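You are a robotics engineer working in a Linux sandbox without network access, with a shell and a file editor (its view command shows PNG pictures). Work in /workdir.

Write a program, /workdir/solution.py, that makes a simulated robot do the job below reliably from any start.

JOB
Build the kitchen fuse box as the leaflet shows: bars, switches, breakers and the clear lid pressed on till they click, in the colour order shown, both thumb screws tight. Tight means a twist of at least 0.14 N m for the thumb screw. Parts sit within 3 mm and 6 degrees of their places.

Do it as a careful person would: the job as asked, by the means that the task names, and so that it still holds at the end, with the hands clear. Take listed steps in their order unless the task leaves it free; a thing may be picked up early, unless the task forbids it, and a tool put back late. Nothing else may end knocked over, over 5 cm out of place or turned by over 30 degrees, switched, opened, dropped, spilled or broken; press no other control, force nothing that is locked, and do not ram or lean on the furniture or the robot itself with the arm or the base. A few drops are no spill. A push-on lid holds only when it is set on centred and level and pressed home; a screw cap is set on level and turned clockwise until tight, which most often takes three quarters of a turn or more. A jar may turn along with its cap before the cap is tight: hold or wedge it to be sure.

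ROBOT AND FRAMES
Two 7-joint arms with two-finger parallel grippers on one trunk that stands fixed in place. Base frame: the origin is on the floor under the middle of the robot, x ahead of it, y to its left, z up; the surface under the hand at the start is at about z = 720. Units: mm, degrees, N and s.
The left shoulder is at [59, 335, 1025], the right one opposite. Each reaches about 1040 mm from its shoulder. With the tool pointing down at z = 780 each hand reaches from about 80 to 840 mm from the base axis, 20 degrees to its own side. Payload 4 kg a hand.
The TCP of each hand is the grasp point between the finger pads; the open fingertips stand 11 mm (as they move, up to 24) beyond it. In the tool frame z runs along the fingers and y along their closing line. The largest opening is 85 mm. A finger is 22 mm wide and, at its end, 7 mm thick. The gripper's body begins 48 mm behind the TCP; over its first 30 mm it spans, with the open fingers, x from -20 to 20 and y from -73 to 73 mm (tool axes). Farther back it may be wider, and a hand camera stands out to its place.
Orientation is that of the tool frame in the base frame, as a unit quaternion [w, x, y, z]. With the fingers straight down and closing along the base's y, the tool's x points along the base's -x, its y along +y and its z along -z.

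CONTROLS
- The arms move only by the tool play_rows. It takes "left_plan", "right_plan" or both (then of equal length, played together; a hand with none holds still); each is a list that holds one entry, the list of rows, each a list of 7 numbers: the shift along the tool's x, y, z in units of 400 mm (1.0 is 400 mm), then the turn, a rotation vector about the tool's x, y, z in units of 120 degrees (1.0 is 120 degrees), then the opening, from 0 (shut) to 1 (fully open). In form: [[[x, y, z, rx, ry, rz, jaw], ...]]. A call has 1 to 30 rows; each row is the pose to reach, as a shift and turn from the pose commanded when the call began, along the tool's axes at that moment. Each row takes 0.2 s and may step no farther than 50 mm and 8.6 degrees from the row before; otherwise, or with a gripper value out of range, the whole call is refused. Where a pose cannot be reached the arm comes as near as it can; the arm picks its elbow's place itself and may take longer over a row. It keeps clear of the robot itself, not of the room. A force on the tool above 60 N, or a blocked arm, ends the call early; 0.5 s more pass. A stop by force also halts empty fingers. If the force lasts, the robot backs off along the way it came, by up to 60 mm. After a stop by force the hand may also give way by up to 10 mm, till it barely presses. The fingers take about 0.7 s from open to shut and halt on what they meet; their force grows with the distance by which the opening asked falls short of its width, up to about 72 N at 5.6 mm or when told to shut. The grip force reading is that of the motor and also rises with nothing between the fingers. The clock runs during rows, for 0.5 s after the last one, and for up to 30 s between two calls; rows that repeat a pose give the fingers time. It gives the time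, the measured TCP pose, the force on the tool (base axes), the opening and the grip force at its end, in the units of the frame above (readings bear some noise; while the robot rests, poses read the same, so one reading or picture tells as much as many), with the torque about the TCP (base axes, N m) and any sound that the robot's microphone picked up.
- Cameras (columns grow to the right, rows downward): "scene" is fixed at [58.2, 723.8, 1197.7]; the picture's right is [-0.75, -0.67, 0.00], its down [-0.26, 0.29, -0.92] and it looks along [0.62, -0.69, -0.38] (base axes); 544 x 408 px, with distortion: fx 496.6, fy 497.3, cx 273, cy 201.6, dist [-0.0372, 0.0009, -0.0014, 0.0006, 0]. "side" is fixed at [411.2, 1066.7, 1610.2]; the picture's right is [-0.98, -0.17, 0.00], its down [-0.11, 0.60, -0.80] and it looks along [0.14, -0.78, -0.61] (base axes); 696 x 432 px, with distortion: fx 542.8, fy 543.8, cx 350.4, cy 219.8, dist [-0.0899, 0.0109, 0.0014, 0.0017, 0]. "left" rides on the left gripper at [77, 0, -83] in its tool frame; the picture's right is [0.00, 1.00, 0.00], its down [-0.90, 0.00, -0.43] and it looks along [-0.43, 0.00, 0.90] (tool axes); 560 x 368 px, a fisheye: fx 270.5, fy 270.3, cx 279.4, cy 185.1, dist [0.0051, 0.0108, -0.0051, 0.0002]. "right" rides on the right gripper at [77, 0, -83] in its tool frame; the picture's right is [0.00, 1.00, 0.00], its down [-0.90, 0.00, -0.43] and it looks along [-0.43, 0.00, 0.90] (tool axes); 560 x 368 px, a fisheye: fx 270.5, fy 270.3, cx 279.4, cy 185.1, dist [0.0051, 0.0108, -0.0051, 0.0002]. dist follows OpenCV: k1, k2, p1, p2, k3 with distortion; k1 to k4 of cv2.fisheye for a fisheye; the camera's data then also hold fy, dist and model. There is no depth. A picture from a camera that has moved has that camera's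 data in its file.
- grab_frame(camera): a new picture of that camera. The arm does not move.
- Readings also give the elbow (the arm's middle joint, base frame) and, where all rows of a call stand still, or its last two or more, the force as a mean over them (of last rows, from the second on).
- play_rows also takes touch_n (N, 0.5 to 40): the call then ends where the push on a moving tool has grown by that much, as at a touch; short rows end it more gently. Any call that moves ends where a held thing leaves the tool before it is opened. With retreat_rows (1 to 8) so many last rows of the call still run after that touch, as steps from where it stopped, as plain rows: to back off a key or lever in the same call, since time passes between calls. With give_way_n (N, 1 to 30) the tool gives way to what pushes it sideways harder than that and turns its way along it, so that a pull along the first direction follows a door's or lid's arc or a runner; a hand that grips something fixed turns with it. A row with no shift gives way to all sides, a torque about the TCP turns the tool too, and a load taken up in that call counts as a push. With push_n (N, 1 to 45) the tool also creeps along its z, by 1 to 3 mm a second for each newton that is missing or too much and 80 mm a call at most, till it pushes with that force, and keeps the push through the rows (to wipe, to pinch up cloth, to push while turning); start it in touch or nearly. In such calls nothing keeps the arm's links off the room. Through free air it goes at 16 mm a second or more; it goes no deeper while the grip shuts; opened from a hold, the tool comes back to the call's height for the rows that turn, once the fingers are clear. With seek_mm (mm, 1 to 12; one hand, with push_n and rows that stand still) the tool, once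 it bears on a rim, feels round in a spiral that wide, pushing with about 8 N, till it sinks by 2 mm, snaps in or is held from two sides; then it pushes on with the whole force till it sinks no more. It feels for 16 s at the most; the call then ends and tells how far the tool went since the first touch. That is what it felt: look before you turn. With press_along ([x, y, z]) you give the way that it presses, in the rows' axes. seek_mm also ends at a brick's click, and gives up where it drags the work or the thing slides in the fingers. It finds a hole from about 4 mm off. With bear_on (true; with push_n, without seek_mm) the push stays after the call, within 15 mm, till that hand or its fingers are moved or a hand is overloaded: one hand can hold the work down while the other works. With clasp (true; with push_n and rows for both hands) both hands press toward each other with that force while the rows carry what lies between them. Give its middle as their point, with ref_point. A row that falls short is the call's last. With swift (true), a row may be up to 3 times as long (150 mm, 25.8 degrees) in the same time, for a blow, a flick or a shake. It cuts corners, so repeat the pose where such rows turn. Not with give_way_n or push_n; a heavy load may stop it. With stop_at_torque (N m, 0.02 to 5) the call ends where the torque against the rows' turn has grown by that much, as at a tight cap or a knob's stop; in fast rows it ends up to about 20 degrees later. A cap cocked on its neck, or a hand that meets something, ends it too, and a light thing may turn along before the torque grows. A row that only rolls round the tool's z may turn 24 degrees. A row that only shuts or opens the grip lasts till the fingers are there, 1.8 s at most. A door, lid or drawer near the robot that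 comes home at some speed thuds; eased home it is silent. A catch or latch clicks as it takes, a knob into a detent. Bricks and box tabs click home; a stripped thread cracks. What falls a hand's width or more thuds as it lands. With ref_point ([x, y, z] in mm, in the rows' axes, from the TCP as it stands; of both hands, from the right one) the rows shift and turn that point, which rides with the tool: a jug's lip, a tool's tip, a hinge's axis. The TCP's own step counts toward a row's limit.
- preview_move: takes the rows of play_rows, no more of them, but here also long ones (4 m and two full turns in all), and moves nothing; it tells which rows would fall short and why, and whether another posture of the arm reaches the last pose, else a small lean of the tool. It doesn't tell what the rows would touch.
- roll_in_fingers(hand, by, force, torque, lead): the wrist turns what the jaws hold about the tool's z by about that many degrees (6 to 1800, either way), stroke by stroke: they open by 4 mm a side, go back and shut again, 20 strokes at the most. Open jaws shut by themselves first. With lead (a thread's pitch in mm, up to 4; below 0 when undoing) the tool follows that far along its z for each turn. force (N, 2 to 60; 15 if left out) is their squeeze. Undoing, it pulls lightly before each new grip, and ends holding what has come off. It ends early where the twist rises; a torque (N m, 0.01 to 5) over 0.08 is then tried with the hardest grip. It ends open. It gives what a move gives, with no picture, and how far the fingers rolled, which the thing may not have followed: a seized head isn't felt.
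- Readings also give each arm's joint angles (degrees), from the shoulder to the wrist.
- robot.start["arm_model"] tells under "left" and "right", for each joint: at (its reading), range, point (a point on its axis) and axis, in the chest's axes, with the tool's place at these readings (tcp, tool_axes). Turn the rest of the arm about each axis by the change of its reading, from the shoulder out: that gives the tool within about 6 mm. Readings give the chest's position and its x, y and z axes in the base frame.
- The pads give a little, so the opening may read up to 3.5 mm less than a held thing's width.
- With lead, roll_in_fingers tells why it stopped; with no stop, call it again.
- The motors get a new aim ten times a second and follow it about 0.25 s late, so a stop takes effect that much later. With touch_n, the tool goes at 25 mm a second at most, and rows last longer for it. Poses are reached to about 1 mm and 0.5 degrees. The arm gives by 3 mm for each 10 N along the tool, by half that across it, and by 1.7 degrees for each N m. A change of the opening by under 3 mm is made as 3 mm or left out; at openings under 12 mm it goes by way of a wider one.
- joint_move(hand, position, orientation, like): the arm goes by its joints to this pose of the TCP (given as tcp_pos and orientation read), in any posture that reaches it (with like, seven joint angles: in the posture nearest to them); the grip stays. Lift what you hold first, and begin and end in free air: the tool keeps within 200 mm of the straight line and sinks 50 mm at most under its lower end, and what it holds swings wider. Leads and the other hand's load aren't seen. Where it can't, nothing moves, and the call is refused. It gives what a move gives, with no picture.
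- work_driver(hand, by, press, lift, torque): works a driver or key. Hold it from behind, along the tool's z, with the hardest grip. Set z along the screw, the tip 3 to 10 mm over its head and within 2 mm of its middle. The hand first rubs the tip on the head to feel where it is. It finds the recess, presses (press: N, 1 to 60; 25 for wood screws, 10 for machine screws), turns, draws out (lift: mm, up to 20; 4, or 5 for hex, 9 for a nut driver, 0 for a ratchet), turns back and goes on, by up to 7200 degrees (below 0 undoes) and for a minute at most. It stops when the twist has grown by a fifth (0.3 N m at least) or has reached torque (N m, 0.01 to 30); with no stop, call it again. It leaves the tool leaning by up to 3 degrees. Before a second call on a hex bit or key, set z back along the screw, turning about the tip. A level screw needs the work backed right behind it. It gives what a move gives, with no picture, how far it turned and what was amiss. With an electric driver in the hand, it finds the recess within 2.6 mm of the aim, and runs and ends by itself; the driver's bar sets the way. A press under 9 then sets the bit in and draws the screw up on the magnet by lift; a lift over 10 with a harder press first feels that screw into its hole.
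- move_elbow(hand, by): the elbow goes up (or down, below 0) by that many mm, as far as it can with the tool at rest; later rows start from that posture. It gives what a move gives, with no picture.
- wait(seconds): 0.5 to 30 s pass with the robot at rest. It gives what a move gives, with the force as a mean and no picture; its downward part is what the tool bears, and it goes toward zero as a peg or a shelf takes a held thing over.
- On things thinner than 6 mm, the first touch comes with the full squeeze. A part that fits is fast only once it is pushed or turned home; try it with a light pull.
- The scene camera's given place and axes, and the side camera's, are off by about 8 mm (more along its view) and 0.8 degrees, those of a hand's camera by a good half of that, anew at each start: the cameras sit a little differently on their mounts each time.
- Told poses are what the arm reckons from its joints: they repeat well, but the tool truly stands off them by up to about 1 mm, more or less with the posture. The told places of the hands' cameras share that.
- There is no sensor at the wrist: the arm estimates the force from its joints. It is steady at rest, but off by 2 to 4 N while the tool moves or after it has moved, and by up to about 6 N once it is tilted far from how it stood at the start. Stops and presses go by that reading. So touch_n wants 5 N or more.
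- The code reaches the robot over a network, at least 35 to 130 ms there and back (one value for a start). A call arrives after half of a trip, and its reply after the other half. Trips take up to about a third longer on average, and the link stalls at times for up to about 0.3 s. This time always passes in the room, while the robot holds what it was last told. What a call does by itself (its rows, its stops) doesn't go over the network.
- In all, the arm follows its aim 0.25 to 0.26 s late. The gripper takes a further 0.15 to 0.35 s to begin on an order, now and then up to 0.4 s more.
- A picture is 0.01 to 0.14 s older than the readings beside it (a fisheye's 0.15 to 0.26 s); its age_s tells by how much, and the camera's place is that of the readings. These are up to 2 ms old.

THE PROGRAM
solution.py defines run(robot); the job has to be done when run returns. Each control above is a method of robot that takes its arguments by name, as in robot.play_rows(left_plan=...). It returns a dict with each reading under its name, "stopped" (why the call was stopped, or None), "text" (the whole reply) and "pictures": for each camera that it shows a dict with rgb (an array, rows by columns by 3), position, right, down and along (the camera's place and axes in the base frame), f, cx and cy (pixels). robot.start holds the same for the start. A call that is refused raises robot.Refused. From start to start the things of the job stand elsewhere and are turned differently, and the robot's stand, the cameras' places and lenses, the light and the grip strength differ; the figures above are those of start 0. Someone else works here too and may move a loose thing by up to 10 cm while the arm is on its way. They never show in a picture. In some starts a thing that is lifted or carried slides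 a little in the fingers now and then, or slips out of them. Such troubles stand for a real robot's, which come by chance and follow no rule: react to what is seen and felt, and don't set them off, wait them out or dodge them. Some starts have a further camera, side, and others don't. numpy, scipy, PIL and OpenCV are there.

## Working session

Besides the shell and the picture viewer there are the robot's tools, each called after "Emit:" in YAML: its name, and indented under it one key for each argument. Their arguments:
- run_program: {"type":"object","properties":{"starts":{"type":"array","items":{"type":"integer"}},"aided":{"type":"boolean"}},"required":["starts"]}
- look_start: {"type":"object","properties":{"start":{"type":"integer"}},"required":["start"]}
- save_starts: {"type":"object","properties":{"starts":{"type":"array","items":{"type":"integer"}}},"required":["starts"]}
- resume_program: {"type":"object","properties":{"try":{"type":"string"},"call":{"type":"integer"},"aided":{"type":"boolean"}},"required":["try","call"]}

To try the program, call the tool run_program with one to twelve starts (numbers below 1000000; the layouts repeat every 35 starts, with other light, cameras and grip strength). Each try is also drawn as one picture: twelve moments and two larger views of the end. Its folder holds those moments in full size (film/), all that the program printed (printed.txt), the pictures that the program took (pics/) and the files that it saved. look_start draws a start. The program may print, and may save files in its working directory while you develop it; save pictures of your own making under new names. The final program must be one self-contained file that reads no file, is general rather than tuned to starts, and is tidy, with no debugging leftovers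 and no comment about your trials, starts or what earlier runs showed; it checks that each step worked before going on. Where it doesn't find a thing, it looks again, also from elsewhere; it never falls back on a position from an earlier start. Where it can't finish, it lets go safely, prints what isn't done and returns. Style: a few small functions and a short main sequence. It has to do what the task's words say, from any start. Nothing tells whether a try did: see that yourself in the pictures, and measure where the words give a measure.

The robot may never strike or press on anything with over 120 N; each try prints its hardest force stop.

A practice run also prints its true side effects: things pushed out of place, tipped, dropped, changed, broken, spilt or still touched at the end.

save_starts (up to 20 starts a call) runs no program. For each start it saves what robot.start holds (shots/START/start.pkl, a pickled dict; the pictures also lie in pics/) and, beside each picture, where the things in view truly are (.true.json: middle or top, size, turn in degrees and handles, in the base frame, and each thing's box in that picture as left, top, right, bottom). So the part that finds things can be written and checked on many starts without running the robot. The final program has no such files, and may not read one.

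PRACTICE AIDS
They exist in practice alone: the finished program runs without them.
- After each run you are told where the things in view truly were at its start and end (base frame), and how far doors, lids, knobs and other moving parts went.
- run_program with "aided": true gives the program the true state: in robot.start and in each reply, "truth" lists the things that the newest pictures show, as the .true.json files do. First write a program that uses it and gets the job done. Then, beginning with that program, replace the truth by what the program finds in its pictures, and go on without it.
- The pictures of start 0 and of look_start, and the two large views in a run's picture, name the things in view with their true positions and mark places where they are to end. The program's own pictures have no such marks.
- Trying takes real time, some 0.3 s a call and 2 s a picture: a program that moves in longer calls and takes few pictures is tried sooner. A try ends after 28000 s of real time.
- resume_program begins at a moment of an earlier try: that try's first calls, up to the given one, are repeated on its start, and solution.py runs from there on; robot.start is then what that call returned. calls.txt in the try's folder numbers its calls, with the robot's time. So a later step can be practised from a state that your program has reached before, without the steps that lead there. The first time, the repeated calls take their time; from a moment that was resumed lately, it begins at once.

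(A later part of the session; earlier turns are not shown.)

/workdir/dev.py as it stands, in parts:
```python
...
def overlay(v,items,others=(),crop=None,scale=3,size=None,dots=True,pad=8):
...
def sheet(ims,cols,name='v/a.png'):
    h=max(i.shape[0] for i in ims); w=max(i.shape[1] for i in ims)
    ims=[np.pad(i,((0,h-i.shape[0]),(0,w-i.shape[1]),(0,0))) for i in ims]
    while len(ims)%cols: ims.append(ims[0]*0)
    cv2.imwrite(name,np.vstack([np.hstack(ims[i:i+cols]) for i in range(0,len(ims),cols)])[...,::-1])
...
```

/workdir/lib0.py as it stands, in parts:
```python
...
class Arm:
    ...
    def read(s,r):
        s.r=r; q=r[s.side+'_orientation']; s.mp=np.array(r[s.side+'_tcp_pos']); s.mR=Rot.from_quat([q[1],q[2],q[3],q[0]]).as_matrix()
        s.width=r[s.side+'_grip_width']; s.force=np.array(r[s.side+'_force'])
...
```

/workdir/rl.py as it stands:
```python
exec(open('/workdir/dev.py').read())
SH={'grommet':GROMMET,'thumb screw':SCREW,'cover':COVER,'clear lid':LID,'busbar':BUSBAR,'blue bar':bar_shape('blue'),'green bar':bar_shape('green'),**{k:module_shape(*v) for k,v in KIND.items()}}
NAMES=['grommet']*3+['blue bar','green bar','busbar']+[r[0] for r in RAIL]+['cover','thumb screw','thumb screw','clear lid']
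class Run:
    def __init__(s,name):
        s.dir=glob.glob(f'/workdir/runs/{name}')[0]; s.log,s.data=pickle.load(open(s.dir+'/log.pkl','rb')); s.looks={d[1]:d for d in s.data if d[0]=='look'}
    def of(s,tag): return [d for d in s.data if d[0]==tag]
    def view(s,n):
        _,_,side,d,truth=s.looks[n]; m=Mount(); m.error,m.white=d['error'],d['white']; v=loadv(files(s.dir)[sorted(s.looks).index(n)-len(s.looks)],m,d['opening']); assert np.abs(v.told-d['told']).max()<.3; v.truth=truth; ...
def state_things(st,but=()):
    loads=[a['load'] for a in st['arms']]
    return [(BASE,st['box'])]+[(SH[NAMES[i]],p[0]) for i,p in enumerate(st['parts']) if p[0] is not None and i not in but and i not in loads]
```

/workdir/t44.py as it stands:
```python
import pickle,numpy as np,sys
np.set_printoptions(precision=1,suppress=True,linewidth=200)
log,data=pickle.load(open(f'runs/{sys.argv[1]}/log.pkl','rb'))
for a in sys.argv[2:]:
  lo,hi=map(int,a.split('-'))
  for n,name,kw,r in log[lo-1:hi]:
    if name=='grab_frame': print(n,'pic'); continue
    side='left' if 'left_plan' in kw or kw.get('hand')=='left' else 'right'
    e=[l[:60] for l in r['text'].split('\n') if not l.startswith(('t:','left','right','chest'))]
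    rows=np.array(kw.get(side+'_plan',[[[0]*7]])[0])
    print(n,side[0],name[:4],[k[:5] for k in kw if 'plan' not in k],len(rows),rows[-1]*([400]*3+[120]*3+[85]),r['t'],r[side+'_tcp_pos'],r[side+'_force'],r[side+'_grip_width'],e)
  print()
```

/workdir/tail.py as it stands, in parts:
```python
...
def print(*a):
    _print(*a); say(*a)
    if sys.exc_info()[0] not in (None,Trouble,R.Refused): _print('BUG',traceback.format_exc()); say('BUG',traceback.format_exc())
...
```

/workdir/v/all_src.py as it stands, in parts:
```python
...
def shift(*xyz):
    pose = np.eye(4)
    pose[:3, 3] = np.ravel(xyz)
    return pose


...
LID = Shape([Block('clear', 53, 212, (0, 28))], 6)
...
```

View /workdir/v/a.png

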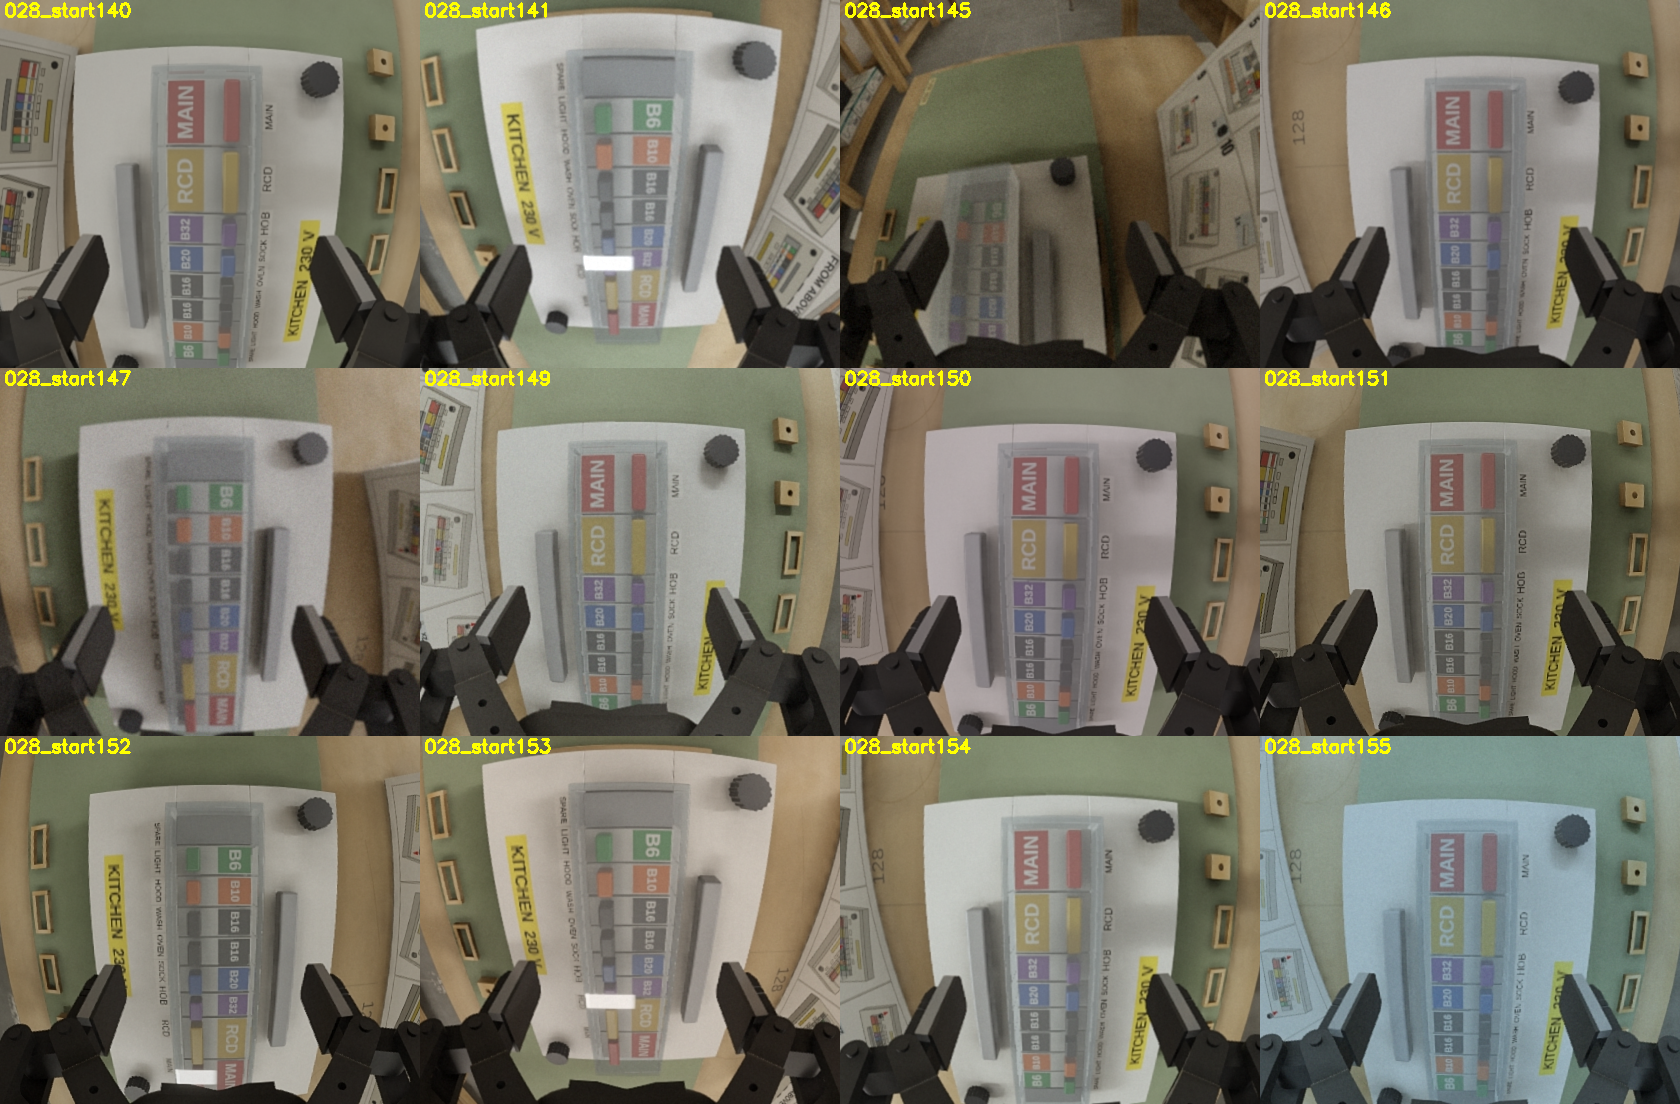

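```bash
cd /workdir && python3 t44.py 028_start145 965-976 | cut -c1-220; cat > t52.py <<'EOF'
exec(open('rl.py').read())
r=Run('028_start145')
print([ (n,[l for l in rep['text'].split('\n') if 'heard' in l]) for n,name,kw,rep in r.log if 'heard' in rep['text']])
ns=[n for n in sorted(r.looks) if n>=964][:5]; print(ns)
box=r.of('state')[-1][3]['box']
ims=[overlay(r.view(n),[(LID,box@shift(0,0,60.5))],crop=(60,0,500,368),scale=1.3) for n in ns]+[overlay(r.view(ns[1]),[(LID,box@shift(0,0,60.5))],crop=(60,0,500,368),scale=1.3,dots=False)]
sheet([np.clip((b/255.)**.7*255,0,255).astype(np.uint8) for b in ims],3)
EOF
OMP_NUM_THREADS=1 python3 t52.py; grep -c "heard: pop" runs/02[58]*/dev.txt | grep -v ":0"
```

```text
965 pic
966 r play [] 2 [ 0.5  0.2  0.3  0.2 -0.  -0.   0. ] 1764.2 [707.1, -73.6, 848.7] [-0.7, -1.1, -0.1] 53.5 []
967 r play ['touch'] 12 [-17.1  -0.4  28.6  -0.5  -0.4   0.1   0. ] 1767.5 [706.3, -74.0, 817.6] [-2.0, -0.8, 1.2] 53.5 ['stopped in row 12 (right hand): the force on the tool change']
968 r play ['push_', 'press'] 8 [0. 0. 0. 0. 0. 0. 0.] 1769.6 [706.5, -74.6, 816.3] [-1.9, -3.5, 27.2] 53.5 ['heard: snap']
969 r play [] 1 [ 10.4   3.4 -15.3  -0.    0.    0.    0. ] 1770.3 [706.5, -74.6, 816.3] [1.0, -1.8, 2.8] 53.5 []
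970 r play [] 1 [ 0.  -0.   0.  -0.  -0.   0.  60.5] 1771.9 [703.2, -73.9, 815.3] [-7.5, -2.8, 0.3] 60.1 []
971 r play [] 3 [ 15.    0.  -26.    0.   -0.    0.   60.5] 1773.1 [701.8, -73.7, 817.8] [7.3, 4.0, -14.6] 60.5 []
972 r play [] 2 [ 24.6  -1.5 -43.   -0.   -0.    0.   60.5] 1774.3 [703.6, -73.9, 893.0] [-0.3, 0.0, 1.2] 60.5 ['heard: pop']
973 r play [] 2 [-12.6  -1.8  22.3   1.6  -0.2   1.   60.5] 1775.3 [701.4, -73.9, 867.8] [0.6, -0.5, 0.9] 60.5 []
974 r play [] 3 [-5.   0.7  9.2 -0.1  0.1 -0.  85. ] 1776.4 [702.1, -73.9, 857.2] [0.2, -0.5, 0.0] 85.3 []
975 r play [] 1 [  6.8  -0.4 -11.8   0.   -0.    0.   85. ] 1777.4 [702.3, -73.9, 871.0] [0.9, -0.8, 0.1] 85.3 []
976 r play [] 26 [ -32.1   -1.3  -32.3   17.3   -8.6 -170.6   85. ] 1783.1 [701.3, -117.8, 882.8] [1.3, -1.9, 0.2] 85.3 []

[(285, ['heard: snap']), (358, ['heard: snap']), (409, ['heard: snap']), (435, ['heard: snap']), (460, ['heard: snap']), (485, ['heard: snap']), (510, ['heard: snap']), (535, ['heard: snap']), (560, ['heard: snap']), (585, ['heard: snap']), (617, ['heard: snap']), (968, ['heard: snap']), (972, ['heard: pop'])]
[965, 980, 983, 986, 989]
runs/028_start145/dev.txt:1
```

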